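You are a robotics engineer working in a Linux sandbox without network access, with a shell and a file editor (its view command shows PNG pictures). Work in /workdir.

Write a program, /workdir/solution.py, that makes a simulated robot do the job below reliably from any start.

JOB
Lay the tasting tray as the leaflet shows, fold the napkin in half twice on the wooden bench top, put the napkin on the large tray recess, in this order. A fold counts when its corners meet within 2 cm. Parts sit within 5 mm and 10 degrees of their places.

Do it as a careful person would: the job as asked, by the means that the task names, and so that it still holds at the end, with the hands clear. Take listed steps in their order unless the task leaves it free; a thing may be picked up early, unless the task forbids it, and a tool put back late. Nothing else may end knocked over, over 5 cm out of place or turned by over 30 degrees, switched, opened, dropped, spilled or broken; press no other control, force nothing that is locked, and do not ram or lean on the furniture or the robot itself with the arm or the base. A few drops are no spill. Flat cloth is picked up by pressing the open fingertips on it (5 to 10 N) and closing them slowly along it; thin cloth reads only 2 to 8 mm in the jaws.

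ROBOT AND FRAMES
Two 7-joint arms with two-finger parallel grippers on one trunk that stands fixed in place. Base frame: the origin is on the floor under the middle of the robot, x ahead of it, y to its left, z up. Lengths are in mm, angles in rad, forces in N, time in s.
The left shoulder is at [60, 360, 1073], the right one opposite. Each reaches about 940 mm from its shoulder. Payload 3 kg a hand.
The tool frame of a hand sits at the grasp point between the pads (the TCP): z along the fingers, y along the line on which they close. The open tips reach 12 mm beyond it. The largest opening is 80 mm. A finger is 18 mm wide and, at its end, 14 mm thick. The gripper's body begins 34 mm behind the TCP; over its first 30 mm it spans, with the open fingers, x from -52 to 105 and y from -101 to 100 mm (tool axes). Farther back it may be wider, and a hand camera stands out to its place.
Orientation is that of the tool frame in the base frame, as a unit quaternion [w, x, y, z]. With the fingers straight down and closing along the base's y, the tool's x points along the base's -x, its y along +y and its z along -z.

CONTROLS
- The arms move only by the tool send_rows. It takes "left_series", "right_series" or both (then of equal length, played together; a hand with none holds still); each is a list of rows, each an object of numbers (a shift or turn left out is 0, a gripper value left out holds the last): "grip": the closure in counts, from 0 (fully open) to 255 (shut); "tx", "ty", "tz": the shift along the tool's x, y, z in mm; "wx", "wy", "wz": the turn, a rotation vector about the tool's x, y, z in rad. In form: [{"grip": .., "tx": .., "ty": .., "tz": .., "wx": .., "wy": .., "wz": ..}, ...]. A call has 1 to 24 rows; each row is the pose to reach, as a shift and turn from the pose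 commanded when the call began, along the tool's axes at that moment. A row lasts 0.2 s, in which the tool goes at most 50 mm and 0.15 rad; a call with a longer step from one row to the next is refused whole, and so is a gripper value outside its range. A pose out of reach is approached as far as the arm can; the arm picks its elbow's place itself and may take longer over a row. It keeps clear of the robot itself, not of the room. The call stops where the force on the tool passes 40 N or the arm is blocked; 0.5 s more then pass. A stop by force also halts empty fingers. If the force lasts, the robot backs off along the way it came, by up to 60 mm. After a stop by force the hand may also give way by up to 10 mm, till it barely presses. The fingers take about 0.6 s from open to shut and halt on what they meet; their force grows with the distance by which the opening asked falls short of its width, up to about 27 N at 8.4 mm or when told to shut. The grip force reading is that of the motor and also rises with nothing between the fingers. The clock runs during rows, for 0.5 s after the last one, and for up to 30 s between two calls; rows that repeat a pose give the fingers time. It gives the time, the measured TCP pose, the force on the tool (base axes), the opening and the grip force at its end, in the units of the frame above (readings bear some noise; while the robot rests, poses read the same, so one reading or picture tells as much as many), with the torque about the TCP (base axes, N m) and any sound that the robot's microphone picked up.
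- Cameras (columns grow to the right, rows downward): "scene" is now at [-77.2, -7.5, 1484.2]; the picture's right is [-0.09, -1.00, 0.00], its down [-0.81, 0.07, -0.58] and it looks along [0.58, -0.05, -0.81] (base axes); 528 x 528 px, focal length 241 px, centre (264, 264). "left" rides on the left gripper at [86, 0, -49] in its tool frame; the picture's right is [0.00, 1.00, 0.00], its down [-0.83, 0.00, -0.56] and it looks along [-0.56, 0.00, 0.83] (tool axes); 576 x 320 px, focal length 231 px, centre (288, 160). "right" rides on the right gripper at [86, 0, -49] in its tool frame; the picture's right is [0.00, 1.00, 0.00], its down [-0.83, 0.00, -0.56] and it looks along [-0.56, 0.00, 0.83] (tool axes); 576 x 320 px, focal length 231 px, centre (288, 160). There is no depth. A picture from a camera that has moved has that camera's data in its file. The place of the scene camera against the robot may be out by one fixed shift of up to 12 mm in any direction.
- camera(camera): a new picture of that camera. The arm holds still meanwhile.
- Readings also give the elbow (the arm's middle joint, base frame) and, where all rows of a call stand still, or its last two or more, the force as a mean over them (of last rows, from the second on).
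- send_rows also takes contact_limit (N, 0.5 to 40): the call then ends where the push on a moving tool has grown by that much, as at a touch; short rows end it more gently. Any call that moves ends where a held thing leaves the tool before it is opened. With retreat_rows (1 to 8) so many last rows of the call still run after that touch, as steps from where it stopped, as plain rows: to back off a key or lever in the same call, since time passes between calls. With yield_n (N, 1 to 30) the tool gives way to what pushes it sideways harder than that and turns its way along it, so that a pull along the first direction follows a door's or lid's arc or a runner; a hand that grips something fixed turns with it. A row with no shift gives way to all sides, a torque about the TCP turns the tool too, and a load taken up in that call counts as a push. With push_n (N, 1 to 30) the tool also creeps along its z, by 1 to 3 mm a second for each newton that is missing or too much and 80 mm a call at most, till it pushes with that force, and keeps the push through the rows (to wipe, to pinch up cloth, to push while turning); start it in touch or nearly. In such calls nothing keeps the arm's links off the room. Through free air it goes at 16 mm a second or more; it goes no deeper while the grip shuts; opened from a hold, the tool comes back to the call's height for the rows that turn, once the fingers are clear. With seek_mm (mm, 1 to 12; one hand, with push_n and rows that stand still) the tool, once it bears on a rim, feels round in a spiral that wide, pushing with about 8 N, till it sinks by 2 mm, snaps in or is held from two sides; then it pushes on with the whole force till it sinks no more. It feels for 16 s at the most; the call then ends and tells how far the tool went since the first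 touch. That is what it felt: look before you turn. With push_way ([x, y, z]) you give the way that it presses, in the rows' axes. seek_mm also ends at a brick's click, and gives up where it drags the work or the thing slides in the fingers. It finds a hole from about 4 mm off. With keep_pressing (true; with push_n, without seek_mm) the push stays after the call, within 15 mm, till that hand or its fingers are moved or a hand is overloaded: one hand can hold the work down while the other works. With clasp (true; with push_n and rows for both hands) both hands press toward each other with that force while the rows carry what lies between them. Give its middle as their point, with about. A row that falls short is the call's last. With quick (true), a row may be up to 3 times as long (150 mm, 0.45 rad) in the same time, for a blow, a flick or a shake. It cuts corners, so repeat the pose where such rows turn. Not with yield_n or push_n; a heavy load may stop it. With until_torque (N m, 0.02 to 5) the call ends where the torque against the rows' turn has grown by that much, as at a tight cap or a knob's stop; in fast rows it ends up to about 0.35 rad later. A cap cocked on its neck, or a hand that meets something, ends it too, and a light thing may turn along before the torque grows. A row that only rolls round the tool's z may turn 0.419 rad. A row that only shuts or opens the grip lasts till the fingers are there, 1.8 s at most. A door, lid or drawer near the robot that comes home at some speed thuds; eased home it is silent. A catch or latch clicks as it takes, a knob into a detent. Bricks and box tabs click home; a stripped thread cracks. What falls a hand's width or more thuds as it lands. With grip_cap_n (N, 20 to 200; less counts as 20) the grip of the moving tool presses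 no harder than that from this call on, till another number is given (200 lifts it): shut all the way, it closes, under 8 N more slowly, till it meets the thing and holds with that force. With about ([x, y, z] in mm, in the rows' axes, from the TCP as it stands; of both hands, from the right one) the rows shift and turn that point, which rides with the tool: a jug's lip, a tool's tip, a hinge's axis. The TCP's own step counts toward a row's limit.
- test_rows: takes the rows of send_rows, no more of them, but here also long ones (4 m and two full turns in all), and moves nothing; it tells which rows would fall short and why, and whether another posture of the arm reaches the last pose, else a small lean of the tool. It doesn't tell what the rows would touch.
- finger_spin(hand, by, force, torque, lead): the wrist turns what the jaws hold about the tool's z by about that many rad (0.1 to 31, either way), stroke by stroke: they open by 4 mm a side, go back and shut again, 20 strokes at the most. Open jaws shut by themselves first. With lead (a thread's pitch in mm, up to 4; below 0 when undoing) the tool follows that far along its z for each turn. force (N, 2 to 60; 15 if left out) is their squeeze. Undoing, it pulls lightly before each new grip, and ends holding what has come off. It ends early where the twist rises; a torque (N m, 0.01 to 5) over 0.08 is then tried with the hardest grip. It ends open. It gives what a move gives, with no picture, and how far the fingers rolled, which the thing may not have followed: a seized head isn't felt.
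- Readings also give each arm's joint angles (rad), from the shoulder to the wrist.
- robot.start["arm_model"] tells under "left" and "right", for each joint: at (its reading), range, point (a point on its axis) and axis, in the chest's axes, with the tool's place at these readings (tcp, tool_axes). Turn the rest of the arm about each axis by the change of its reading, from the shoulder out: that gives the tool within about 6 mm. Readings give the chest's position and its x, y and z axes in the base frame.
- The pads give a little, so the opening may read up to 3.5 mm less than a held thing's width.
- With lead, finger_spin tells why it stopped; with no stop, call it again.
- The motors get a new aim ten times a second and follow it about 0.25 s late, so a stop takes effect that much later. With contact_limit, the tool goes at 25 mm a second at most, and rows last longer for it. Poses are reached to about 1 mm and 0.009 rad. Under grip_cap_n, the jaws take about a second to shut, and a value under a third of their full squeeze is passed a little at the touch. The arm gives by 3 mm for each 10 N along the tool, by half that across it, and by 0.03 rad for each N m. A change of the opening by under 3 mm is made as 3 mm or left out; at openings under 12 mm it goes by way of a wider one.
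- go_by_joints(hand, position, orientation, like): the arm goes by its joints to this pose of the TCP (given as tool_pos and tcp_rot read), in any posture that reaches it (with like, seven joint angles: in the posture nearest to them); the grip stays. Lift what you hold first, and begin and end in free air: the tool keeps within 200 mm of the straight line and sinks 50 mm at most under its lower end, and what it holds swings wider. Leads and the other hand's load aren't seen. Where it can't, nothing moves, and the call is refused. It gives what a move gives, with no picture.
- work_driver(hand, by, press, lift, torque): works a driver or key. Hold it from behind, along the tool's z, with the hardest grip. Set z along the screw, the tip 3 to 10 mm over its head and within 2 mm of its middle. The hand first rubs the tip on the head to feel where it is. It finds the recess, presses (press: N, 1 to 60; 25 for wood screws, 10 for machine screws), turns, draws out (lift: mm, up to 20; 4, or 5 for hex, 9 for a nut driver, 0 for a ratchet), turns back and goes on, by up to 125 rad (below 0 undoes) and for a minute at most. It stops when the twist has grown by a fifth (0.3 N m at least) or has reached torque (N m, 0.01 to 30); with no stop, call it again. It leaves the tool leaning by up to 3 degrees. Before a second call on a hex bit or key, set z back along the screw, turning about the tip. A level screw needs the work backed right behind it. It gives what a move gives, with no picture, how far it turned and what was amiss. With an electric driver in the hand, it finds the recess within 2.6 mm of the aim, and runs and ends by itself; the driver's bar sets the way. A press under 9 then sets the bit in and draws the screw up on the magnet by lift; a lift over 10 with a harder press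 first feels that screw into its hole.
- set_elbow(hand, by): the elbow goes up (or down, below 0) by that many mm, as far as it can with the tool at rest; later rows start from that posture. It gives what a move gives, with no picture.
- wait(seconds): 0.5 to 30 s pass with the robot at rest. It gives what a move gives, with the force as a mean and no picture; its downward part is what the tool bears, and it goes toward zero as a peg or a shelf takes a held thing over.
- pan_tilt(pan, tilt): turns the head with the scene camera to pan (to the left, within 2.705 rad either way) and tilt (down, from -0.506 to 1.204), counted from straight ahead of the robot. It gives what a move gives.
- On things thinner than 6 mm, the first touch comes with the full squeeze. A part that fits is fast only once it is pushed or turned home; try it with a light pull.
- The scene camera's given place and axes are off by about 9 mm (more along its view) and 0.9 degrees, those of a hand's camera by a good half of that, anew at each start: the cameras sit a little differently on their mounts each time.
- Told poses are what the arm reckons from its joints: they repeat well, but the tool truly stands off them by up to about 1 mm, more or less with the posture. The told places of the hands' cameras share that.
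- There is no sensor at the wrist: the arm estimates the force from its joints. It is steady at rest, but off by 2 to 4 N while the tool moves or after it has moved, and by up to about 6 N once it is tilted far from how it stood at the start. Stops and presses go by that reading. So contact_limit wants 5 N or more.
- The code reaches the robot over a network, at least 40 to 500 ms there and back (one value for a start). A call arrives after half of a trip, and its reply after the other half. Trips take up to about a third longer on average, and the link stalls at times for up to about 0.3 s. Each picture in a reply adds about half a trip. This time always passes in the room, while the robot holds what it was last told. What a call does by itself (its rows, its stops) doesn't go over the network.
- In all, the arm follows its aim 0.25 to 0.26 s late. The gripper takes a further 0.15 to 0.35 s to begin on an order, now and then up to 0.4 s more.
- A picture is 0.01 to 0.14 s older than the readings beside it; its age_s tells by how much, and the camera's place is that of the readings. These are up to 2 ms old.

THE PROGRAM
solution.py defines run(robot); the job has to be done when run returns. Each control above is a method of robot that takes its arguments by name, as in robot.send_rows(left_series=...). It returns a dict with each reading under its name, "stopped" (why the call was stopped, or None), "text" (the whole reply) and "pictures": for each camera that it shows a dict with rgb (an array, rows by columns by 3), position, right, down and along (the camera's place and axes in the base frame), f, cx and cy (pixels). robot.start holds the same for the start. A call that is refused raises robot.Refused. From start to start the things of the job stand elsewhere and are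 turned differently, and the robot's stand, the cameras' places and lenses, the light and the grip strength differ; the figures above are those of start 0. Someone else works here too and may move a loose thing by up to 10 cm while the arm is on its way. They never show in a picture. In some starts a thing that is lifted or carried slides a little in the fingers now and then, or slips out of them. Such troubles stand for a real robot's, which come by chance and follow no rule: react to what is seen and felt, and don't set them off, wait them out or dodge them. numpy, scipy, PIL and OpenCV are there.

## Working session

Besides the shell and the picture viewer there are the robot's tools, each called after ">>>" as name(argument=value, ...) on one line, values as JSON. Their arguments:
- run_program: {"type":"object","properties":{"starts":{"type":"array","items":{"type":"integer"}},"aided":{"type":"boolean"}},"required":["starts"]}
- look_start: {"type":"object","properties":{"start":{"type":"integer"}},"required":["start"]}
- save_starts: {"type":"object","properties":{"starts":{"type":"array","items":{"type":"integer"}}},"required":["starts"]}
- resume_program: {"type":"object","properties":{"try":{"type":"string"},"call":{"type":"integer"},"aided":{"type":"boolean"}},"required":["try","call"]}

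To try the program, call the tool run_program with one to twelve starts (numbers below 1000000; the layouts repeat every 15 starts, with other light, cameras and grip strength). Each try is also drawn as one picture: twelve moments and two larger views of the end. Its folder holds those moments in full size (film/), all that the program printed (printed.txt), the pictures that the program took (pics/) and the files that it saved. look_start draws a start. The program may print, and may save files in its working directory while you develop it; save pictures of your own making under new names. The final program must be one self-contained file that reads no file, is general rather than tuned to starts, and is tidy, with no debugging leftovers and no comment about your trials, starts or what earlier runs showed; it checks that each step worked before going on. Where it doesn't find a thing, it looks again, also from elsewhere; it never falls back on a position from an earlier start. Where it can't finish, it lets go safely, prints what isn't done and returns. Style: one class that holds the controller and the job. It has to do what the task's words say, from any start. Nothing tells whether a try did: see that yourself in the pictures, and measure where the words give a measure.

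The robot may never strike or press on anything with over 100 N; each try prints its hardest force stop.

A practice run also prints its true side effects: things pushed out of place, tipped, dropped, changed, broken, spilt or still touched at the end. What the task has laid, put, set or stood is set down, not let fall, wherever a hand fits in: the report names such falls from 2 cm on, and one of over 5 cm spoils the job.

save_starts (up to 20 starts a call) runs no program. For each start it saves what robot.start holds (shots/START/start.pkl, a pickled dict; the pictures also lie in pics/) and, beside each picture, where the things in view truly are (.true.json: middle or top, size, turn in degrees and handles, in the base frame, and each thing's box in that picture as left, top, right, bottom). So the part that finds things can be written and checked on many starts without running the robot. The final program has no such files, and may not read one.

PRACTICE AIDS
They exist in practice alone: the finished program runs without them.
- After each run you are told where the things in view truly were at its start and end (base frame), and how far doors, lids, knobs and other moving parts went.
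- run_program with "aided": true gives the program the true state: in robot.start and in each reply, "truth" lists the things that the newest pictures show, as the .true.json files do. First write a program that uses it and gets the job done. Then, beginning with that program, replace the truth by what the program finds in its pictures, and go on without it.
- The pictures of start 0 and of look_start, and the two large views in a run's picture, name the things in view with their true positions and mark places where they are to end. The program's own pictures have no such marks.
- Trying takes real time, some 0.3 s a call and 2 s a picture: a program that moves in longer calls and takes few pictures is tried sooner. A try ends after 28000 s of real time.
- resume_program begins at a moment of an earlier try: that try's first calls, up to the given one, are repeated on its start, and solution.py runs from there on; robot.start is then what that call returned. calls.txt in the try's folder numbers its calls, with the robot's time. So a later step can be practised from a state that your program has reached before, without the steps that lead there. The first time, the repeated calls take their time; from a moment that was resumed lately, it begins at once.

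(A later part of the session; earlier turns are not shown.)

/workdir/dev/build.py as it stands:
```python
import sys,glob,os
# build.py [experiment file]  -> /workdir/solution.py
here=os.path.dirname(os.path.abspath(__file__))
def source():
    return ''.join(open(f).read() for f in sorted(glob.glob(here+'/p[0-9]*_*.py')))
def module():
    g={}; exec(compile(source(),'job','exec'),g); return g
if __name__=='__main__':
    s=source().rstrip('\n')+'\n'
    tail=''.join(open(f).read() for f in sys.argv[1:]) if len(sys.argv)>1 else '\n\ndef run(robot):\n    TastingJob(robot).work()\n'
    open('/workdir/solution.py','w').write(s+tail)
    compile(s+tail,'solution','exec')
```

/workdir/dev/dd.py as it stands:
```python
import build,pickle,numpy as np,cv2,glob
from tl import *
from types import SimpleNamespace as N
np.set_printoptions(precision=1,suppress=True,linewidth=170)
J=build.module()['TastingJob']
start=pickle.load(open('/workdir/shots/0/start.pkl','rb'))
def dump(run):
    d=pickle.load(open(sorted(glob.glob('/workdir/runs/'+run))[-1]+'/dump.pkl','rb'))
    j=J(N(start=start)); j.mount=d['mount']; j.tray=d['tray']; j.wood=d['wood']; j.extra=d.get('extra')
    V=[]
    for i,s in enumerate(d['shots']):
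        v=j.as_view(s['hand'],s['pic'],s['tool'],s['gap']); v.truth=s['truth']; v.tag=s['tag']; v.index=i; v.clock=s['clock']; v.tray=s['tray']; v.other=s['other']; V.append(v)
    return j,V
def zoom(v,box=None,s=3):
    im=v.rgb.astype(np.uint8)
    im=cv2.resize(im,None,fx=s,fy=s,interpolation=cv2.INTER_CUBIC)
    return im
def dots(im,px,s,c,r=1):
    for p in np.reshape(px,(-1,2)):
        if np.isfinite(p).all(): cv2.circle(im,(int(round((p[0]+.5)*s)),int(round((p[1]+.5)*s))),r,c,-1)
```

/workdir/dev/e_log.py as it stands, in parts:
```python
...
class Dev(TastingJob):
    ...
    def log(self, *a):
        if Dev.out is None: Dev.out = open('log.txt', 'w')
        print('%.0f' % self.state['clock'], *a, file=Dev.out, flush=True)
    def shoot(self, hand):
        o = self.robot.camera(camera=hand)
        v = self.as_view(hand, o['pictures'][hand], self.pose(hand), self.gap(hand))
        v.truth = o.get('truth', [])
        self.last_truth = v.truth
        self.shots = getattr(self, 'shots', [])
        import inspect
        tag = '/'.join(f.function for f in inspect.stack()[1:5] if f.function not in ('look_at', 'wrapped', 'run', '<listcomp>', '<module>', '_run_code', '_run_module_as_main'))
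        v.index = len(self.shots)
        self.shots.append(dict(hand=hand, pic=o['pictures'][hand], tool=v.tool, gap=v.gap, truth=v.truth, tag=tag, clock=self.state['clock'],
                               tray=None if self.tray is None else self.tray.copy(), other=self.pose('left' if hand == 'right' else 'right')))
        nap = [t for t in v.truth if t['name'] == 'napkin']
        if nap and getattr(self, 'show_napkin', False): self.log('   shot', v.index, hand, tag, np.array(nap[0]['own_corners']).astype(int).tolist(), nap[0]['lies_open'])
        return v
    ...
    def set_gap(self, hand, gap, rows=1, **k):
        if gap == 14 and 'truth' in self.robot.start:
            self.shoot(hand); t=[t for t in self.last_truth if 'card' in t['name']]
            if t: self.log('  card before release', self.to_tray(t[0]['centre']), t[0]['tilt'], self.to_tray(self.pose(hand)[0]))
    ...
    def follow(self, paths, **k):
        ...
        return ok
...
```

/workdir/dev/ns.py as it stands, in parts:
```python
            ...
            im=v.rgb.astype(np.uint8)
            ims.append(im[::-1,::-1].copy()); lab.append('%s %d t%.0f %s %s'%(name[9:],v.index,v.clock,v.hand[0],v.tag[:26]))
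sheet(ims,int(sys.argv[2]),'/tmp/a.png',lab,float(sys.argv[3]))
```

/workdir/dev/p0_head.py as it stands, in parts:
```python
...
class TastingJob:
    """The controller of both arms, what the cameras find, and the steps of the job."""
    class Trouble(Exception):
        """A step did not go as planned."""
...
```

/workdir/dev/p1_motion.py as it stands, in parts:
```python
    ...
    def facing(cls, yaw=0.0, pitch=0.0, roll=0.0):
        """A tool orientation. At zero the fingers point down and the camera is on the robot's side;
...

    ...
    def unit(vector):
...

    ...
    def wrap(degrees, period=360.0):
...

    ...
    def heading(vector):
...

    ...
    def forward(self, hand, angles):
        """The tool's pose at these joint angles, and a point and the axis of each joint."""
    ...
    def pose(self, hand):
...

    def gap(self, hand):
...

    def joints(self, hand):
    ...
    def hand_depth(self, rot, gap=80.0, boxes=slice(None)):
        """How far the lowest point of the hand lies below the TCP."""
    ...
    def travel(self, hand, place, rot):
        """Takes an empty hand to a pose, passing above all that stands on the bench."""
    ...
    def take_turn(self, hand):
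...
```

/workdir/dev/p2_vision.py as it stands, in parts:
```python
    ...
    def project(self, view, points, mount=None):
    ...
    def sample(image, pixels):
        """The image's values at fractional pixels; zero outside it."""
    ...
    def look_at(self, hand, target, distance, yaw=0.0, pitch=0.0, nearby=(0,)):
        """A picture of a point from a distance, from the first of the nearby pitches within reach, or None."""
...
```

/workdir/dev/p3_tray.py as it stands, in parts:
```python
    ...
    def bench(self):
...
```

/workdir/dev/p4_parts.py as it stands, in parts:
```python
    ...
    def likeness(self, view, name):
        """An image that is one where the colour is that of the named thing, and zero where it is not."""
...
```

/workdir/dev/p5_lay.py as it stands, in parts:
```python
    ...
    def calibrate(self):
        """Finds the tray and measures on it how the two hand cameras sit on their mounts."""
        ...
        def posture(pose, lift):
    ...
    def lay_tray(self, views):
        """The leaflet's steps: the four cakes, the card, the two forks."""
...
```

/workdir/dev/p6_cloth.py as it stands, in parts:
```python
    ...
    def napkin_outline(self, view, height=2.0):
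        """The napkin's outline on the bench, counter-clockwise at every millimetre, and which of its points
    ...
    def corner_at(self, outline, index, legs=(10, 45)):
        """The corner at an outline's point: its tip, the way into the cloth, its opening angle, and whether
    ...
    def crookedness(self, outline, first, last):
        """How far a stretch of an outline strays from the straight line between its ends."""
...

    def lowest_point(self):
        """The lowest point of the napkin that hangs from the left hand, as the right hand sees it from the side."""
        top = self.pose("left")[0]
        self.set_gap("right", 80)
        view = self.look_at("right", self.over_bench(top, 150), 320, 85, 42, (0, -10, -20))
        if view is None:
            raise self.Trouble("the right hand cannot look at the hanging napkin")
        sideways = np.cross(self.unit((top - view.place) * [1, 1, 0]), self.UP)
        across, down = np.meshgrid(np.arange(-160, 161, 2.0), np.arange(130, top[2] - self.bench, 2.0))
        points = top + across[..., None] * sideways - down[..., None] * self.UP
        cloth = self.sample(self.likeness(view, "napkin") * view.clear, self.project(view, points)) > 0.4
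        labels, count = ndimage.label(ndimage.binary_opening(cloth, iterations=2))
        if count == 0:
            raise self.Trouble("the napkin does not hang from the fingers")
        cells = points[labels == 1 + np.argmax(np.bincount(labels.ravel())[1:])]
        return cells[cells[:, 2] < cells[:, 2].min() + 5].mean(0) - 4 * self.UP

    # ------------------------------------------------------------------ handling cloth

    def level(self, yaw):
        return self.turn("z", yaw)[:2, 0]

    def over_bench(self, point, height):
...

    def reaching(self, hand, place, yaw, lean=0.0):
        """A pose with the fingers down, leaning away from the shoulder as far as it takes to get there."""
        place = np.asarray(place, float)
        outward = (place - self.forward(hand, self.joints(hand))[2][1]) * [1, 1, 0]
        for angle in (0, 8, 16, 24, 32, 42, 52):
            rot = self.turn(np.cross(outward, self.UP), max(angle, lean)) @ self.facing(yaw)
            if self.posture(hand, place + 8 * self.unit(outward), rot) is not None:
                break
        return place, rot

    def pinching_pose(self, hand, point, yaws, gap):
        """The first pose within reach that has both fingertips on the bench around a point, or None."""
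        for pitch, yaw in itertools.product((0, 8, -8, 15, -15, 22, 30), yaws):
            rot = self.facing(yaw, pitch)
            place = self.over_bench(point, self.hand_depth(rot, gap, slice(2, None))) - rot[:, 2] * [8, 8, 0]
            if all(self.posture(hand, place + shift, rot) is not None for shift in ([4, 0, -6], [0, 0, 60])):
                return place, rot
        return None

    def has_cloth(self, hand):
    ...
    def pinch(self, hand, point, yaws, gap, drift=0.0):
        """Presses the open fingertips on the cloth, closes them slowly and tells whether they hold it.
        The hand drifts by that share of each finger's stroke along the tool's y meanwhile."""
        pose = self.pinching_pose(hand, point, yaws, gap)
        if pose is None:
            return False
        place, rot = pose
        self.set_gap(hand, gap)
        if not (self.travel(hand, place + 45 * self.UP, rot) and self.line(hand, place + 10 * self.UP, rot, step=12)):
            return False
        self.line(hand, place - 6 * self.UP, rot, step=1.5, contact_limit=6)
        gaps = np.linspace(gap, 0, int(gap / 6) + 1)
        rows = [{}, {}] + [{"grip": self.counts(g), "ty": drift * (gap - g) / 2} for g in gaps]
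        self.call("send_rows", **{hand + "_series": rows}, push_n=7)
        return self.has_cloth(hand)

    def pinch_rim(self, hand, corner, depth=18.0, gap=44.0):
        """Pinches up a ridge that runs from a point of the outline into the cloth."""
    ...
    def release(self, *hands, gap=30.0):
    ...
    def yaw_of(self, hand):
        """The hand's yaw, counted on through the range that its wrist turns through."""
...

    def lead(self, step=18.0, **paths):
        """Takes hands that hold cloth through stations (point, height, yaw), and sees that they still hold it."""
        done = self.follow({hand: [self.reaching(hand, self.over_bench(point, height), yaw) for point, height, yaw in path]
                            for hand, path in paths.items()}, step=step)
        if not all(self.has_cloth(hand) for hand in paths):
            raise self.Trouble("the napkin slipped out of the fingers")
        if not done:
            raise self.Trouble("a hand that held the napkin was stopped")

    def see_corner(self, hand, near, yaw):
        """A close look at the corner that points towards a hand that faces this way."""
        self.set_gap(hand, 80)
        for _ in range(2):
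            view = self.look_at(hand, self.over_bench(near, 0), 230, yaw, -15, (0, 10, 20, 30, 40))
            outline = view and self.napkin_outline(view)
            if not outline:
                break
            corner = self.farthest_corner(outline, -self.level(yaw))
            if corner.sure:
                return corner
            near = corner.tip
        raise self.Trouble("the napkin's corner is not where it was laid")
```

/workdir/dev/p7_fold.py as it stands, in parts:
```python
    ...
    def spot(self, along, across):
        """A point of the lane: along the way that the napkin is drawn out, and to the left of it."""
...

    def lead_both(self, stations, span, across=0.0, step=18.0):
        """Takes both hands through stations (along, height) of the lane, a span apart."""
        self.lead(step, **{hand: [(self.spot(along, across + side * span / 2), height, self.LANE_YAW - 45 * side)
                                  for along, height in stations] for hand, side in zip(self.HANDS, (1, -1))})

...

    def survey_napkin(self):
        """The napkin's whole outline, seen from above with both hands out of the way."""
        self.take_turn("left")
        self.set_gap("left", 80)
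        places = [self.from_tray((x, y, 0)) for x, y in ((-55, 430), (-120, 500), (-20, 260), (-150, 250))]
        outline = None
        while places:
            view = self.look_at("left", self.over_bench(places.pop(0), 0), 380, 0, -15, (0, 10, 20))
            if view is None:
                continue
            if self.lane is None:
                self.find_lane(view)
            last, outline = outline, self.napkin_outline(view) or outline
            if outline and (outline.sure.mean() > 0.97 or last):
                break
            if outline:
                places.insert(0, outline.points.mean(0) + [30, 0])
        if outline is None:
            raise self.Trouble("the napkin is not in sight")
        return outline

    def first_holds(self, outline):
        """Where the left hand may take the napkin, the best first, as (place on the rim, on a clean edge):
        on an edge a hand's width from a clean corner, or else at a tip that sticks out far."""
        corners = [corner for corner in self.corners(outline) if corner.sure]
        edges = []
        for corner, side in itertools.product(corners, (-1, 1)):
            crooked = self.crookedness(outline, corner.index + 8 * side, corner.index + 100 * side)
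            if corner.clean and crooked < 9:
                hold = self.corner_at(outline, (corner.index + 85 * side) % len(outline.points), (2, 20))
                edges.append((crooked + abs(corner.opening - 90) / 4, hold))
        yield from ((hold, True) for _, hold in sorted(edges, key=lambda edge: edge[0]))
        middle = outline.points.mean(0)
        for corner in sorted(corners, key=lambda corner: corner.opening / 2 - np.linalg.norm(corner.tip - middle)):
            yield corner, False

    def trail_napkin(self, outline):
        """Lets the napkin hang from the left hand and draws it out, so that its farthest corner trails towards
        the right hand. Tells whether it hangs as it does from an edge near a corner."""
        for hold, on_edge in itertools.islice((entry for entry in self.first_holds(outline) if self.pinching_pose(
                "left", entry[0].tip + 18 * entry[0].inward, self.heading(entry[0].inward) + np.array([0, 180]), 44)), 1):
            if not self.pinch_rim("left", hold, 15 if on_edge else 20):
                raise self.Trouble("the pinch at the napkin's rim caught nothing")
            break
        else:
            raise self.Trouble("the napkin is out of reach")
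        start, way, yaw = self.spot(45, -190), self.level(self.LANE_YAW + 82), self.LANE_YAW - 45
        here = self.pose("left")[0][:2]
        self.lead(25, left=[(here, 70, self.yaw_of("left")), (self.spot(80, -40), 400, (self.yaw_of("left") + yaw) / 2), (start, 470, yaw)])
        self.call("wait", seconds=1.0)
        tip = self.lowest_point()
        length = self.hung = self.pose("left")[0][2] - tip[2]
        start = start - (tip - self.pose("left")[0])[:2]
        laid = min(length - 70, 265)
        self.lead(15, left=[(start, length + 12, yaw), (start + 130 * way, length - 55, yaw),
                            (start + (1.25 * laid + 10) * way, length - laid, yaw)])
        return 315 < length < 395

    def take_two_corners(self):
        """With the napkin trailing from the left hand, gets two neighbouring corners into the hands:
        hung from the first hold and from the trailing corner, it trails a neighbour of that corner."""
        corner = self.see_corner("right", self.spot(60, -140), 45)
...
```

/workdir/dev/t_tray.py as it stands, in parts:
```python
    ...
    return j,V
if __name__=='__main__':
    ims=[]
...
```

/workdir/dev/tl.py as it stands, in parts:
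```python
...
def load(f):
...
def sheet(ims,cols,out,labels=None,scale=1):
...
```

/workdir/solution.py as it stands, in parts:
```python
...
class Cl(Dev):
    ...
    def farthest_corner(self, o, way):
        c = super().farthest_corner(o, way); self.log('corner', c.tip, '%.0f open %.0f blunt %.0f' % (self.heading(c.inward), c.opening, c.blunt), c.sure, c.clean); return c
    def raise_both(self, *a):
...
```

View /workdir/start0/pics/000_scene.png

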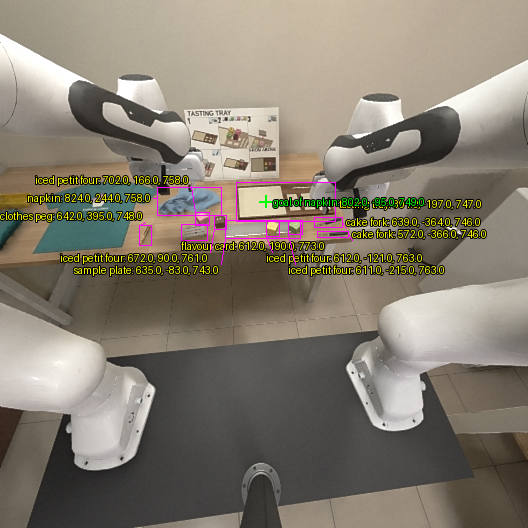

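```bash
cd /workdir/dev; python3 - <<'E'
import json,glob
for s in range(15):
    f=glob.glob('/workdir/shots/%d/pics/*scene.true.json'%s)
    T=json.load(open(f[0]))
    T=T if isinstance(T,list) else T.get('things',T)
    for t in T:
        if t['name']=='napkin':
            if s==0: print(t)
            print(s,[[round(x) for x in c] for c in t['own_corners']],t.get('size'),t.get('lies_open'))
E
cat t_heap.py; cat tl.py; tail -30 ../runs/020_start0/printed.txt; ls ../runs/020_start0
```

```text
{'name': 'napkin', 'centre': [824.0, 244.0, 758.0], 'corners': [[812.0, 89.0, 751.0], [901.0, 132.0, 745.0], [938.0, 290.0, 741.0], [762.0, 351.0, 755.0]], 'top_z': 797.0, 'own_corners': [[816.0, 341.0, 741.0], [766.0, 268.0, 741.0], [832.0, 112.0, 741.0], [938.0, 290.0, 741.0]], 'lies_open': 0.35, 'box': [157, 187, 221, 215]}
0 [[816, 341, 741], [766, 268, 741], [832, 112, 741], [938, 290, 741]] None 0.35
1 [[746, 321, 742], [732, 242, 749], [831, 117, 741], [781, 278, 761]] None 0.25
2 [[804, 341, 742], [786, 246, 741], [837, 108, 741], [889, 300, 741]] None 0.25
3 [[796, 327, 741], [765, 253, 741], [818, 109, 741], [924, 284, 741]] None 0.36
4 [[801, 248, 741], [767, 168, 741], [824, -15, 741], [858, 207, 743]] None 0.31
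5 [[796, 202, 742], [768, 112, 741], [843, -27, 741], [853, 147, 745]] None 0.27
6 [[808, 359, 741], [784, 275, 741], [862, 129, 741], [912, 313, 741]] None 0.25
7 [[786, 373, 741], [776, 286, 741], [840, 144, 741], [935, 329, 741]] None 0.37
8 [[824, 341, 742], [795, 259, 741], [839, 111, 742], [912, 281, 741]] None 0.26
9 [[798, 333, 741], [767, 249, 741], [836, 89, 741], [922, 303, 741]] None 0.35
10 [[805, 335, 741], [785, 250, 741], [825, 79, 741], [931, 253, 741]] None 0.29
11 [[828, 339, 741], [780, 252, 741], [849, 113, 742], [926, 282, 741]] None 0.31
12 [[807, 261, 742], [799, 169, 741], [850, 37, 741], [897, 237, 741]] None 0.29
13 [[813, 298, 742], [771, 222, 741], [844, 76, 741], [897, 252, 741]] None 0.26
14 [[786, 296, 742], [765, 223, 741], [828, 71, 741], [899, 263, 741]] None 0.31
from dd import *
ims=[];lab=[]
for run in ['019_start%d'%k for k in (0,2,3,7,12,14)]+['018_start%d'%k for k in (1,5,8,11)]+['010_start%d'%k for k in (4,6,9,13)]:
    j,V=dump(run)
    v=[v for v in V if v.hand=='left'][0]
    T=[t for t in v.truth if t['name']=='napkin'][0]
    c=np.array(T['centre']); low=c[:2]-[150,180]
    P=j.grid(low,low+[300,360],1.,j.bench+2)
    im=np.clip(j.sample(v.rgb,j.project(v,P)),0,255).astype(np.uint8).copy()
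    for k in T['own_corners']: cv2.circle(im,(int(k[1]-low[1]),int(k[0]-low[0])),4,(255,0,0) if k[2]<745 else (255,255,0),1)
    ims.append(im[::-1,::-1].copy()); lab.append(run)
sheet(ims,5,'/tmp/a.png',lab,0.9)
import json, glob, os, pickle, numpy as np, cv2
from PIL import Image, ImageDraw
def load(f):
    f=f[:-4] if f.endswith('.png') else f
    d=json.load(open(f+'.json'))
    for k in ('position','right','down','along'): d[k]=np.array(d[k],float)
    d['rgb']=np.array(Image.open(f+'.png').convert('RGB'))
    return d
def proj(p,X):
    X=np.asarray(X,float)-p['position']; z=X@p['along']
    return np.stack([p['cx']+p['f']*(X@p['right'])/z-0.5,p['cy']+p['f']*(X@p['down'])/z-0.5],-1)
def ortho(p,z,x0,x1,y0,y1,s=1.0):
    xs=x1-(np.arange(int((x1-x0)*s))+.5)/s; ys=y1-(np.arange(int((y1-y0)*s))+.5)/s
    X=np.stack(np.broadcast_arrays(xs[:,None],ys[None,:],z),-1)
    uv=proj(p,X).astype(np.float32)
    return cv2.remap(p['rgb'],uv[...,0],uv[...,1],cv2.INTER_CUBIC)
def sheet(ims,cols,out,labels=None,scale=1):
    ims=[Image.fromarray(i) if isinstance(i,np.ndarray) else i for i in ims]
    if scale!=1: ims=[i.resize((int(i.width*scale),int(i.height*scale)),Image.LANCZOS) for i in ims]
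    w=max(i.width for i in ims); h=max(i.height for i in ims)
    W=Image.new('RGB',(w*min(cols,len(ims)),h*((len(ims)+cols-1)//cols)))
    d=ImageDraw.Draw(W)
    for k,i in enumerate(ims):
        W.paste(i,((k%cols)*w,(k//cols)*h))
        if labels: d.text(((k%cols)*w+3,(k//cols)*h+3),str(labels[k]),fill=(255,255,0))
    W.save(out)
def grid(im,x0,x1,y0,y1,s,step=50):
    im=Image.fromarray(im); d=ImageDraw.Draw(im)
    for x in range(int(np.ceil(x0/step)*step),int(x1)+1,step):
        v=(x1-x)*s; d.line([(0,v),(8,v)],fill=(255,0,0)); d.text((10,v-5),str(x),fill=(255,0,0))
    for y in range(int(np.ceil(y0/step)*step),int(y1)+1,step):
        u=(y1-y)*s; d.line([(u,0),(u,8)],fill=(255,0,0)); d.text((u-8,10),str(y),fill=(255,0,0))
    return im
def logs(pat='005_*'):
    for d in sorted(glob.glob('/workdir/runs/'+pat),key=lambda s:(s.split('/')[-1][:3],int(s.split('start')[-1]))):
        if os.path.exists(d+'/log.pkl'): yield int(d.split('start')[-1]),pickle.load(open(d+'/log.pkl','rb'))
calls.txt
dump.pkl
film
film.png
log.txt
pics
printed.txt
solution.py
```

```bash
cd /workdir/dev; python3 t_heap.py; ls -la /tmp/a.png
```

```text
-rw-r--r-- 1 agent agent 1303488 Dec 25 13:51 /tmp/a.png
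```

View /tmp/a.png

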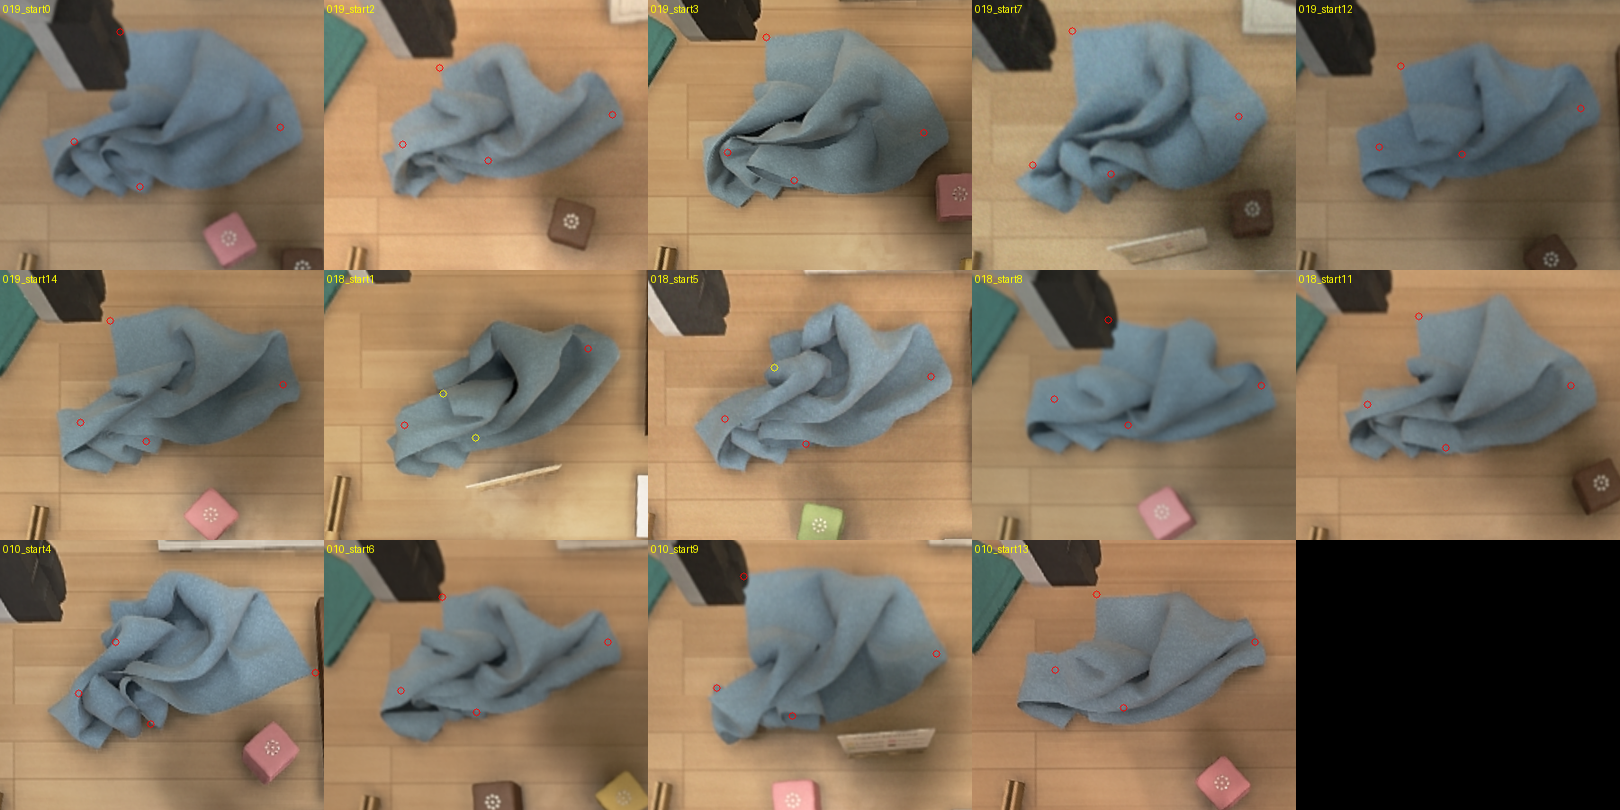

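```bash
cd /workdir/dev; cat > sv.py <<'E'
import sys,glob
from dd import *
# sv.py RUNPREFIX cols scale tag... : top views (ortho) with true corners, of the pictures whose tag holds one of the words
def top(j,v,s=1.0,box=None):
    x0,x1,y0,y1=box or (530,950,j.tray[1]+170,j.tray[1]+650)
    xs=x1-(np.arange(int((x1-x0)*s))+.5)/s; ys=y1-(np.arange(int((y1-y0)*s))+.5)/s
    X=np.stack(np.broadcast_arrays(xs[:,None],ys[None,:],j.bench+2),-1)
    im=j.sample(v.rgb,j.project(v,X)); im=np.clip(im*(200/np.percentile(v.rgb[...,0],85)),0,255).astype(np.uint8)
    P=lambda p:(int((y1-p[1])*s),int((x1-p[0])*s))
    for t in v.truth:
        if t['name']=='napkin':
            for k,c in enumerate(t['own_corners']):
                col=(255,0,0) if c[2]<760 else (255,255,0)
                cv2.circle(im,P(c),3,col,1); cv2.putText(im,'%d'%k,P(np.array(c)+[3,-3,0]),0,0.45,col)
    return im
if __name__=='__main__':
    ims=[];lab=[]
    for d in sorted(glob.glob('/workdir/runs/'+sys.argv[1]+'*'),key=lambda s:int(s.split('start')[-1].split('_')[0])):
        name=d.split('/')[-1]; j,V=dump(name)
        for v in V:
            if any(k in v.tag or k==str(v.index) for k in sys.argv[4:]):
                ims.append(top(j,v,float(sys.argv[3]))); lab.append('%s %d t%.0f %s %s'%(name[9:],v.index,v.clock,v.hand[0],v.tag[:18]))
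    sheet(ims,int(sys.argv[2]),'/tmp/a.png',lab,1); print(len(ims))
E
python3 sv.py 020_start 9 0.42 survey_napkin
```

```text
55
```

View /tmp/a.png

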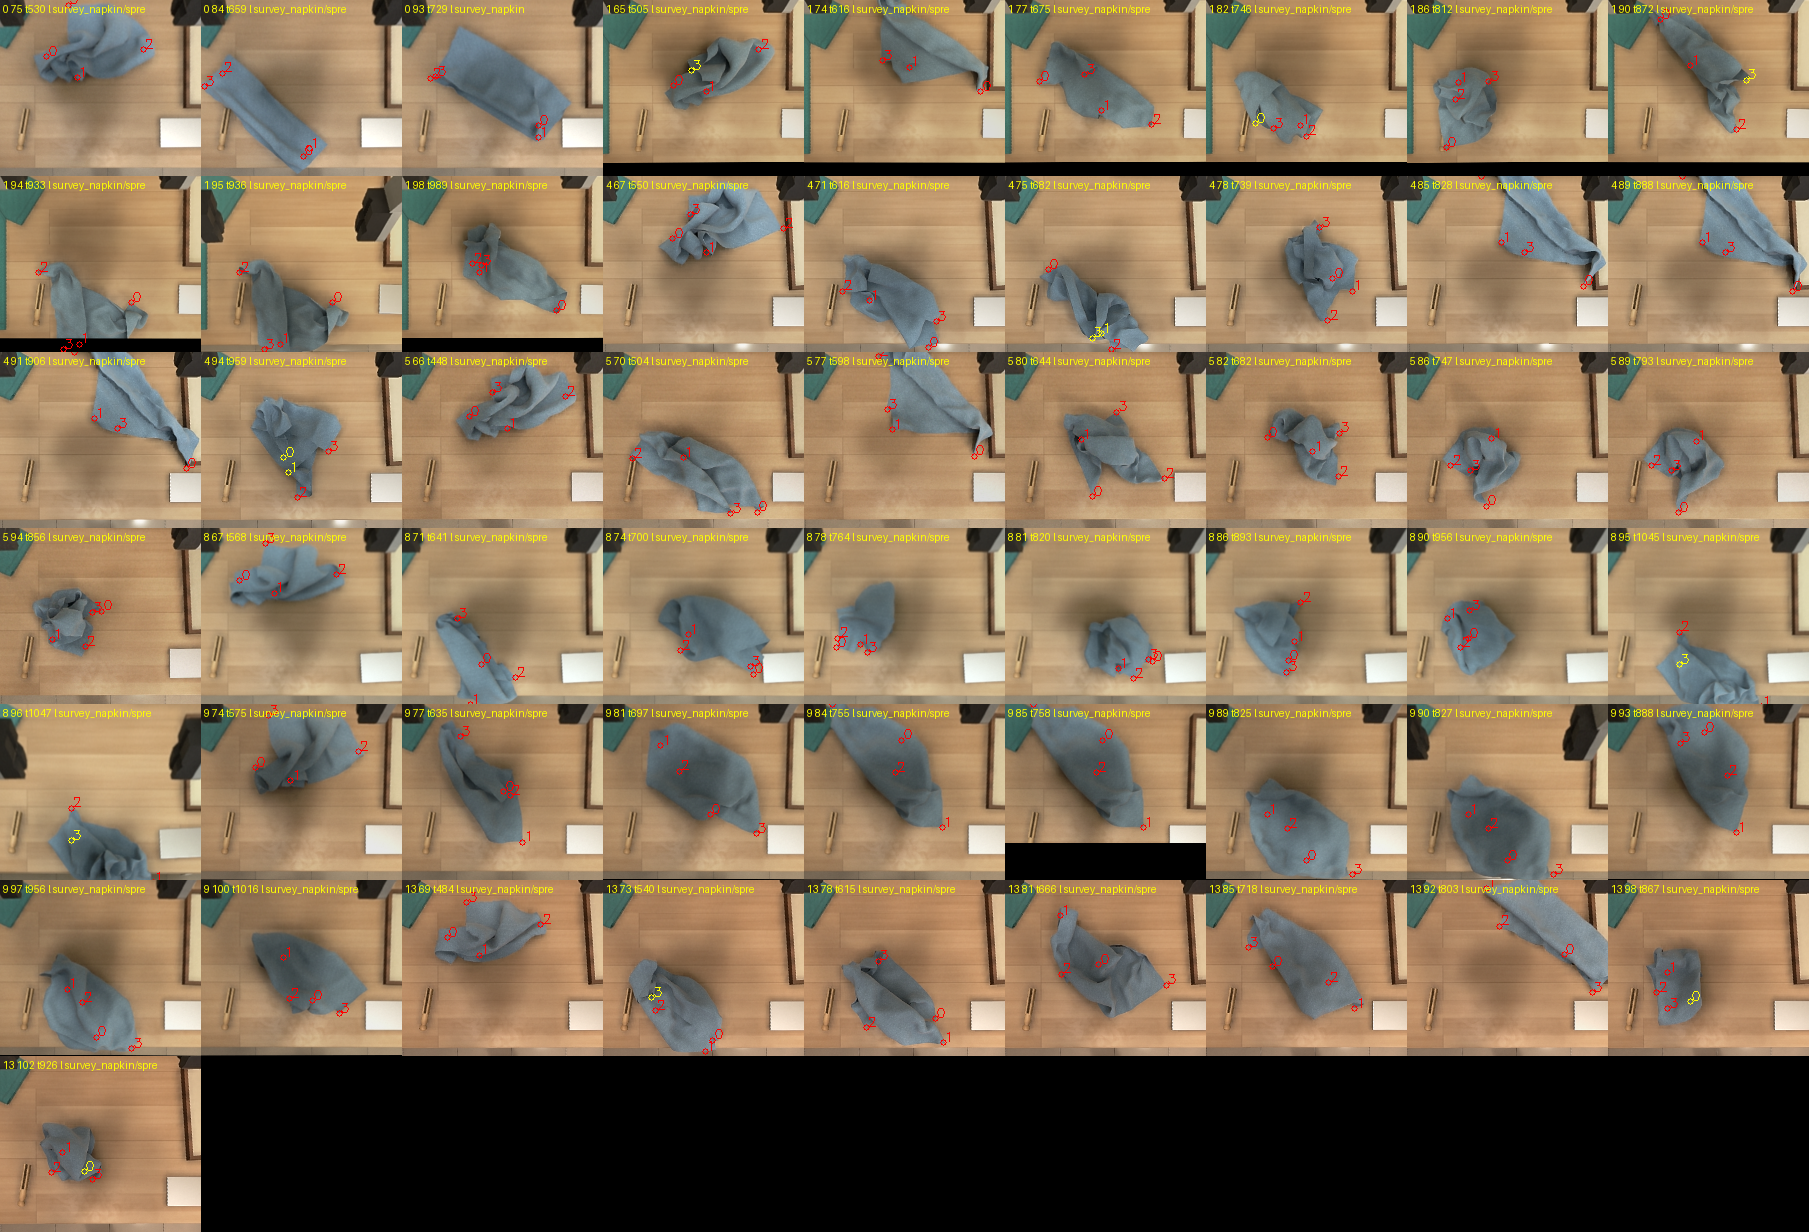

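```bash
cd /workdir/dev; cp p6_cloth.py old_p6.txt; cp p7_fold.py old_p7.txt; python3 - <<'E'
import re
s=open('p6_cloth.py').read()
a=s.index('    def lowest_point(self):'); b=s.index('    # ------------------------------------------------------------------ handling cloth')
s=s[:a]+'''    def lowest_point(self):
        """The lowest point of the napkin that hangs from the left hand. The right hand looks at it from low
        beside it, so that nothing on the bench is behind it."""
        self.set_gap("right", 80)
        for _ in range(3):
            top = self.pose("left")[0]
            view = self.look_at("right", self.over_bench(top, 75), 320, 85, 46, (0, -6, -12))
            if view is None:
                break
            sideways = np.cross(self.unit((top - view.place) * [1, 1, 0]), self.UP)
            across, heights = np.meshgrid(np.arange(-130, 131, 2.0), np.arange(view.place[2] - 35, top[2] - 140, 2.0))
            points = np.r_[top[:2], 0] + across[..., None] * sideways + heights[..., None] * self.UP
            cloth = self.sample(self.likeness(view, "napkin") * view.clear, self.project(view, points)) > 0.4
            labels, count = ndimage.label(ndimage.binary_opening(cloth, iterations=2))
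            sizes = np.bincount(labels.ravel())[1:]
            if count and sizes.max() > 120:
                cells = points[labels == 1 + np.argmax(sizes)]
                return cells[cells[:, 2] < cells[:, 2].min() + 5].mean(0) - 4 * self.UP
            self.lead(25, left=[(top, top[2] - self.bench - 80, self.yaw_of("left"))])
        raise self.Trouble("the napkin is not seen to hang from the fingers")

'''+s[b:]
a=s.index('    def reaching(self'); b=s.index('    def pinching_pose')
s=s[:a]+'''    def reaching(self, hand, place, yaw, pitch=0.0):
        """A pose with the fingers down, leaning away from the shoulder as far as it takes to get there,
        and raised if the hand would then touch the bench."""
        place = np.array(place, float)
        outward = (place - self.forward(hand, self.joints(hand))[2][1]) * [1, 1, 0]
        for angle in (0, 8, 16, 24, 32, 42, 52):
            rot = self.turn(np.cross(outward, self.UP), angle) @ self.facing(yaw, pitch)
            if self.posture(hand, place + 8 * self.unit(outward), rot) is not None:
                break
        place[2] = max(place[2], self.bench + self.hand_depth(rot, 0.0) + 3)
        return place, rot

'''+s[b:]
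s=s.replace('''        if not (self.travel(hand, place + 45 * self.UP, rot) and self.line(hand, place + 10 * self.UP, rot, step=12)):
            return False
        self.line(hand, place - 6 * self.UP, rot, step=1.5, contact_limit=6)
''','''        if not (self.travel(hand, place + 50 * self.UP, rot) and self.line(hand, place + 24 * self.UP, rot, step=12)):
            return False
        self.line(hand, place - 6 * self.UP, rot, step=1.6, contact_limit=6)
        if self.pose(hand)[0][2] > place[2] + 9:
            return False
''')
a=s.index('    def lead(self'); b=s.index('    def see_corner')
s=s[:a]+'''    def lead(self, step=18.0, **paths):
        """Takes hands that hold cloth through stations (point, height, yaw and, if wanted, pitch),
        and sees that they still hold it."""
        done = self.follow({hand: [self.reaching(hand, self.over_bench(point, height), *turns)
                                   for point, height, *turns in path] for hand, path in paths.items()}, step=step)
        if not all(self.has_cloth(hand) for hand in paths):
            raise self.Trouble("the napkin slipped out of the fingers")
        if not done:
            raise self.Trouble("a hand that held the napkin was stopped")

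    def lead_pair(self, stations, heading, span, splay=45.0, pitches=(0.0, 0.0), step=18.0):
        """Takes both hands abreast through stations (middle, height). On the way to the first one they swing
        round to this heading and span, each turned inward by the splay."""
        left, right = (self.pose(hand)[0] for hand in self.HANDS)
        last = np.r_[(left + right)[:2] / 2, self.wrap(self.heading(left - right) - 90), np.linalg.norm((left - right)[:2]),
                     left[2] - self.bench, right[2] - self.bench, self.yaw_of("left"), self.yaw_of("right")]
        paths = {hand: [] for hand in self.HANDS}
        for middle, height in stations:
            goal = np.r_[middle, heading, span, height, height, heading - splay, heading + splay]
            for values in np.linspace(last, goal, 2 + int(np.abs(goal - last)[[2, 6, 7]].max() / 20))[1:]:
                for index, hand in enumerate(self.HANDS):
                    point = values[:2] + (0.5 - index) * values[3] * self.level(values[2] + 90)
                    paths[hand].append((point, values[4 + index], values[6 + index], pitches[index]))
            last = goal
        self.lead(step, **paths)

    def lift_clear(self, *hands, height=60.0):
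        """Takes hands that have pinched cloth straight up from the bench."""
        places = {hand: self.pose(hand)[0] for hand in hands}
        self.follow({hand: [(self.over_bench(place, max(height, place[2] - self.bench)), self.pose(hand)[1])]
                     for hand, place in places.items()}, step=12)

'''+s[b:]
open('p6_cloth.py','w').write(s)

s=open('p7_fold.py').read()
a=s.index('    def lead_both'); b=s.index('    def survey_napkin')
s=s[:a]+'''    def along_lane(self, stations, span, step=14.0):
        """Takes both hands through stations (along, height) of the lane, a span apart."""
        self.lead_pair([(self.spot(along, 0), height) for along, height in stations], self.LANE_YAW, span, step=step)

'''+s[b:]
a=s.index('    def first_holds')
s=s[:a]+'''    def first_holds(self, outline):
        """Places on the rim where the left hand may take the napkin, the best first: on a straight edge a hand's
        width from a clean corner, or else at a tip that sticks out far."""
        corners = [corner for corner in self.corners(outline) if corner.sure]
        edges = []
        for corner, side in itertools.product(corners, (-1, 1)):
            crooked = self.crookedness(outline, corner.index + 8 * side, corner.index + 100 * side)
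            if corner.clean and crooked < 7:
                hold = self.corner_at(outline, (corner.index + 75 * side) % len(outline.points), (2, 20))
                edges.append((crooked + abs(corner.opening - 90) / 4, hold))
        middle = outline.points.mean(0)
        corners.sort(key=lambda corner: corner.opening / 2 - np.linalg.norm(corner.tip - middle))
        holds = [hold for _, hold in sorted(edges, key=lambda edge: edge[0])] + corners
        holds.append(self.farthest_corner(outline, [-1, 0]))
        return (hold for hold in holds if self.pinching_pose(
            "left", hold.tip + 18 * hold.inward, self.heading(hold.inward) + np.array([0, 180]), 44))

    def trail_napkin(self, outline):
        """Lets the napkin hang from the left hand and draws it out, so that its lowest corner trails towards the
        right hand. Returns how far that corner is from the fingers."""
        hold = next(self.first_holds(outline), None)
        if hold is None:
            raise self.Trouble("the napkin is out of reach")
        if not self.pinch_rim("left", hold):
            raise self.Trouble("the pinch at the napkin's rim caught nothing")
        start, way, yaw = self.spot(38, -140), self.level(self.LANE_YAW + 82), -90.0
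        self.lift_clear("left")
        self.lead(25, left=[((outline.points.mean(0) + self.spot(70, 0)) / 2, 360, (self.yaw_of("left") + yaw) / 2),
                            (start, 520, yaw)])
        self.call("wait", seconds=1.0)
        offset = self.lowest_point() - self.pose("left")[0]
        start, length = start - offset[:2], -offset[2]
        laid = min(length - 80, 200)
        self.park_beside()
        self.lead(15, left=[(start, length + 12, yaw), (start + 90 * way, length - 45, yaw),
                            (start + (1.25 * laid + 10) * way, length - laid, yaw)])
        return length

    def park_beside(self):
        pass

    def take_two_corners(self, length):
        """With the napkin trailing from the left hand, gets two neighbouring corners into the hands:
        hung from the first hold and from the trailing corner, it trails a neighbour of that corner."""
        if not self.pinch_rim("right", self.see_corner("right", self.spot(38, -125), 40)):
            raise self.Trouble("the pinch at the napkin's first corner caught nothing")
        span = max(length - 25, 200)
        line = self.lane + [0, span / 2 - 240]
        self.lift_clear("right")
        self.lead_pair([(line + [-120, 0], 300)], 0, span, 90)
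        self.call("wait", seconds=1.0)
        self.lead_pair([(line + [-20, 0], 205), (line + [95, 0], 115)], 0, span, 90, step=14)
        self.lead(left=[(line + [120, min(span / 2 - 40, 110)], 45, -90)])
        self.release("left")
        if not self.pinch_rim("left", self.see_corner("left", line + [-50, 0], 0)):
            raise self.Trouble("the pinch at the napkin's second corner caught nothing")
        self.lift_clear("left")

    def draw_out(self):
        """Lets the napkin hang from two corners and lays its lower half on the lane."""
        span = self.SIDE - 28
        self.lift_clear(*self.HANDS)
        self.lead_pair([(self.spot(50, 0), 260), (self.spot(-35, 0), 315)], self.LANE_YAW, span)
        self.call("wait", seconds=1.0)
        self.along_lane([(65, 235), (175, 145)], span)
        return span

    def lay_open(self):
        span = self.draw_out()
        self.along_lane([(190, 90), (190, 35)], span - 10)
        self.release(*self.HANDS)

    def near_edge(self, outline):
        """The left and right corner of a whole edge of the napkin that lies straight across the lane, or None."""
        left, right = (self.farthest_corner(outline, self.level(self.LANE_YAW + 180 - 45 * side)) for side in (1, -1))
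        length = (right.index - left.index) % len(outline.points)
        whole = left.sure and right.sure and self.SIDE - 60 < np.linalg.norm(left.tip - right.tip) < self.SIDE + 15
        return (left, right) if whole and self.crookedness(outline, left.index, left.index + length) < 25 else None

    def put_napkin_down(self):
        """Lays the napkin on the lane, however it is held, and takes the hands off it."""
        holder = next((hand for hand in self.HANDS if self.has_cloth(hand)), None)
        others = [hand for hand in self.HANDS if hand != holder]
        self.release(*others)
        if holder:
            self.take_turn(holder)
            end = self.spot(90, 40 if holder == "left" else -70)
            here, yaw = self.pose(holder)[0], -90 if holder == "left" else 45
            stations = [(here, max(here[2] - self.bench, 300), self.yaw_of(holder)),
                        (self.spot(70, -50), 430, yaw), (end, 200, yaw), (end, 45, yaw)]
            self.follow({holder: [self.reaching(holder, self.over_bench(point, height), turn)
                                  for point, height, turn in stations]}, step=22)
            self.release(holder)

    def take_edge(self, edge):
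        """Pinches the two corners of the near edge."""
        corners = {hand: self.see_corner(hand, corner.tip + 25 * corner.inward, self.LANE_YAW - 45 * side)
                   for hand, corner, side in zip(self.HANDS, edge, (1, -1))}
        for hand in self.HANDS:
            if not self.pinch_rim(hand, corners[hand]):
                raise self.Trouble("the pinch at a corner caught nothing")
        return all(corners[hand].clean and self.gap(hand) < 3.3 for hand in self.HANDS)

    def trailing_corners(self):
        """The corners that lie on the bench below the hands, each as that hand's camera sees it."""
        corners = []
        for hand, side in zip(self.HANDS, (1, -1)):
            outline = self.napkin_outline(self.shoot(hand))
            if outline is None:
                raise self.Trouble("the napkin is not in sight")
            corners.append(self.farthest_corner(outline, -self.level(self.LANE_YAW - 45 * side)))
        return corners

    def first_fold(self):
        """Works on the napkin until it hangs open from two corners, and folds it over on the lane."""
        for _ in range(8):
            try:
                outline = self.survey_napkin()
                edge = self.near_edge(outline)
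                if edge is None:
                    self.take_two_corners(self.trail_napkin(outline))
                    self.lay_open()
                    continue
                clean = self.take_edge(edge)
                span = self.draw_out()
                if clean:
                    self.along_lane([(170, 130), (65, 65)], span)
                    corners = self.trailing_corners()
                    if all(corner.clean for corner in corners):
                        paths = {}
                        for hand, corner, side in zip(self.HANDS, corners, (1, -1)):
                            yaw = self.LANE_YAW - 45 * side
                            paths[hand] = [(corner.tip + 17 * self.level(yaw), height, yaw) for height in (40, 19)]
                        self.lead(8, **paths)
                        self.release(*self.HANDS)
                        return
                    self.note("trailing corners not clean")
                    self.along_lane([(175, 145)], span)
                self.along_lane([(190, 90), (190, 35)], span - 10)
                self.release(*self.HANDS)
            except self.Trouble as trouble:
                self.note(trouble)
                self.put_napkin_down()
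        raise self.Trouble("the napkin could not be spread")
'''
s=s.replace('''        self.park_beside()
''','').replace('''    def park_beside(self):
        pass

''','')
open('p7_fold.py','w').write(s)
E
cat > e_cloth.py <<'E'


class Cl(Dev):
    show_napkin = False
    def note(self, t): self.log('NOTE', t)
    def mark(self, *a):
        self.log('MARK', *a)
    def own(self):
        nap = [t for t in getattr(self, 'last_truth', []) if t['name'] == 'napkin']
        return np.array(nap[0]['own_corners'], float) if nap else None
    def holds(self, hand):
        C = self.own()
        if C is None: return ''
        d = np.linalg.norm(C - self.pose(hand)[0], axis=1); k = np.argsort(d)
        return 'c%d@%.0f c%d@%.0f' % (k[0], d[k[0]], k[1], d[k[1]])
    def snap(self, tag):
        o = self.robot.camera(camera='scene')
        self.more = getattr(self, 'more', {}); self.scenes = getattr(self, 'scenes', [])
        self.scenes.append((tag, self.state['clock'], o['pictures']['scene'], o.get('truth', [])))
        if any(t['name'] == 'napkin' for t in o.get('truth', [])): self.last_truth = o['truth']
        self.extra = self.scenes
    def pinch(self, hand, point, yaws, gap, **k):
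        ok = super().pinch(hand, point, yaws, gap, **k)
        p, R = self.pose(hand)
        self.shoot(hand)
        self.log('pinch', hand[0], ok, p.round(), 'y%.0f p%.0f' % (self.yaw_of(hand), np.degrees(np.arcsin(-R[2, 0]))), 'gap', self.gap(hand), self.holds(hand))
        return ok
    def farthest_corner(self, o, way):
        c = super().farthest_corner(o, way); C = self.own()
        t = '' if C is None else 'c%d@%.0f' % (np.argmin(np.linalg.norm(C[:, :2] - c.tip, axis=1)), np.linalg.norm(C[:, :2] - c.tip, axis=1).min())
        self.log('corner', c.tip.round(), '%.0f open %.0f blunt %.0f' % (self.heading(c.inward), c.opening, c.blunt), c.sure, c.clean, t); return c
    def lowest_point(self):
        p = super().lowest_point(); C = self.own()
        self.log('hangs', (p - self.pose('left')[0]).round(), '' if C is None else (C[np.argsort(C[:, 2])[:2]] - self.pose('left')[0]).round().tolist()); return p
    def find_lane(self, view):
        super().find_lane(view); self.log('lane', self.lane); self.more = dict(getattr(self, 'more', {}), lane=self.lane)
    def call(self, control, **a):
        if 'contact_limit' in a and self.laid and len(self.laid) == 7:
            return TastingJob.call(self, control, **a)
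        ok = super().call(control, **a)
        if control == 'wait' and len(self.laid) == 7:
            self.snap('hang'); self.log('hung', *[(h[0], self.gap(h), self.holds(h)) for h in self.HANDS if self.has_cloth(h)])
        return ok
    def report(self, tag):
        C = self.own()
        if C is not None: self.log('MARK', tag, 'd01 d12 d23 d30', np.linalg.norm(C - np.roll(C, -1, 0), axis=1).round(), 'diag', np.linalg.norm(C - np.roll(C, 2, 0), axis=1)[:2].round())
E
cat > e_6.py <<'E'


def run(robot):
    j = Cl(robot)
    try:
        j.lay_tray(j.calibrate())
        j.log('LAID')
        j.first_fold()
        j.survey_napkin()
        j.report('fold1')
    except Exception:
        j.log(traceback.format_exc())
    j.dump()
E
sed -i 's/for _ in range(8):\n            try/XX/' p7_fold.py; python3 build.py e_log.py e_cloth.py e_6.py; grep -n LAID ../runs/020_start*/log.txt; head -3 ../runs/020_start5/calls.txt; grep -n " 44[0-9]\.\| 43[5-9]\." ../runs/020_start5/calls.txt | head
```

```text
../runs/020_start0/log.txt:59:523 LAID
../runs/020_start1/log.txt:48:496 LAID
../runs/020_start13/log.txt:50:477 LAID
../runs/020_start4/log.txt:51:543 LAID
../runs/020_start5/log.txt:50:441 LAID
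../runs/020_start8/log.txt:57:561 LAID
../runs/020_start9/log.txt:54:566 LAID
1 2.0 s go_by_joints
2 4.9 s go_by_joints
3 5.1 s camera
277:277 435.9 s send_rows
278:278 436.0 s camera
279:279 438.1 s send_rows
280:280 438.2 s camera
281:281 441.0 s send_rows
282:282 441.1 s camera
283:283 444.1 s go_by_joints
284:284 444.9 s send_rows
285:285 447.9 s go_by_joints
286:286 448.0 s camera
```

```bash
cd /workdir/dev; cat > mr.py <<'E'
# mr.py MARKER e_x.py RUN... : dev build for resume_program at the (last) log line of each RUN that holds MARKER (RUN@call gives the call)
import sys,pickle,base64,glob,build,os,re
S=[]
for run in sys.argv[3:]:
    run,*at=run.split('@')
    d='/workdir/runs/'+run
    D=pickle.load(open(d+'/dump.pkl','rb')); D.pop('shots'); D.pop('extra',None)
    calls=[(int(l.split()[0]),float(l.split()[1]),l.split()[3]) for l in open(d+'/calls.txt') if l[0].isdigit()]
    if at: c=[x for x in calls if x[0]==int(at[0])][0]
    else:
        t=float([l for l in open(d+'/log.txt') if re.search(sys.argv[1],l)][-1].split()[0])
        c=[x for x in calls if x[1]<t+0.9][-1]
    S.append((c[1],D)); print(run,c)
src=build.source().rstrip('\n')+'\n'+open('e_log.py').read()+open('e_cloth.py').read()+'''
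import base64
def resumed(robot, cls=None):
    S = pickle.loads(base64.b64decode(%r))
    D = min(S, key=lambda s: abs(s[0] - robot.start['clock']))[1]
    robot.start.setdefault('arm_model', D['model'])
    j = (cls or Cl)(robot)
    j.mount, j.tray, j.wood, j.laid = D['mount'], D['tray'], D['wood'], D['laid']
    j.more = dict(D.get('more', {}))
    for k, v in j.more.items(): setattr(j, k, v)
    return j
'''%base64.b64encode(pickle.dumps(S)).decode()+open(sys.argv[2]).read()
open('/workdir/solution.py','w').write(src); compile(src,'s','exec')
E
cat > e_7.py <<'E'


def run(robot):
    j = resumed(robot)
    try:
        j.log('LAID')
        j.first_fold()
        j.survey_napkin()
        j.report('fold1')
    except Exception:
        j.log(traceback.format_exc())
    j.dump()
E
sed -i 's/for _ in range(8):$/for _ in range(4):/' p7_fold.py; python3 mr.py LAID e_7.py 020_start5 020_start13
```

```text
020_start5 (282, 441.1, 'camera')
020_start13 (302, 477.5, 'camera')
```

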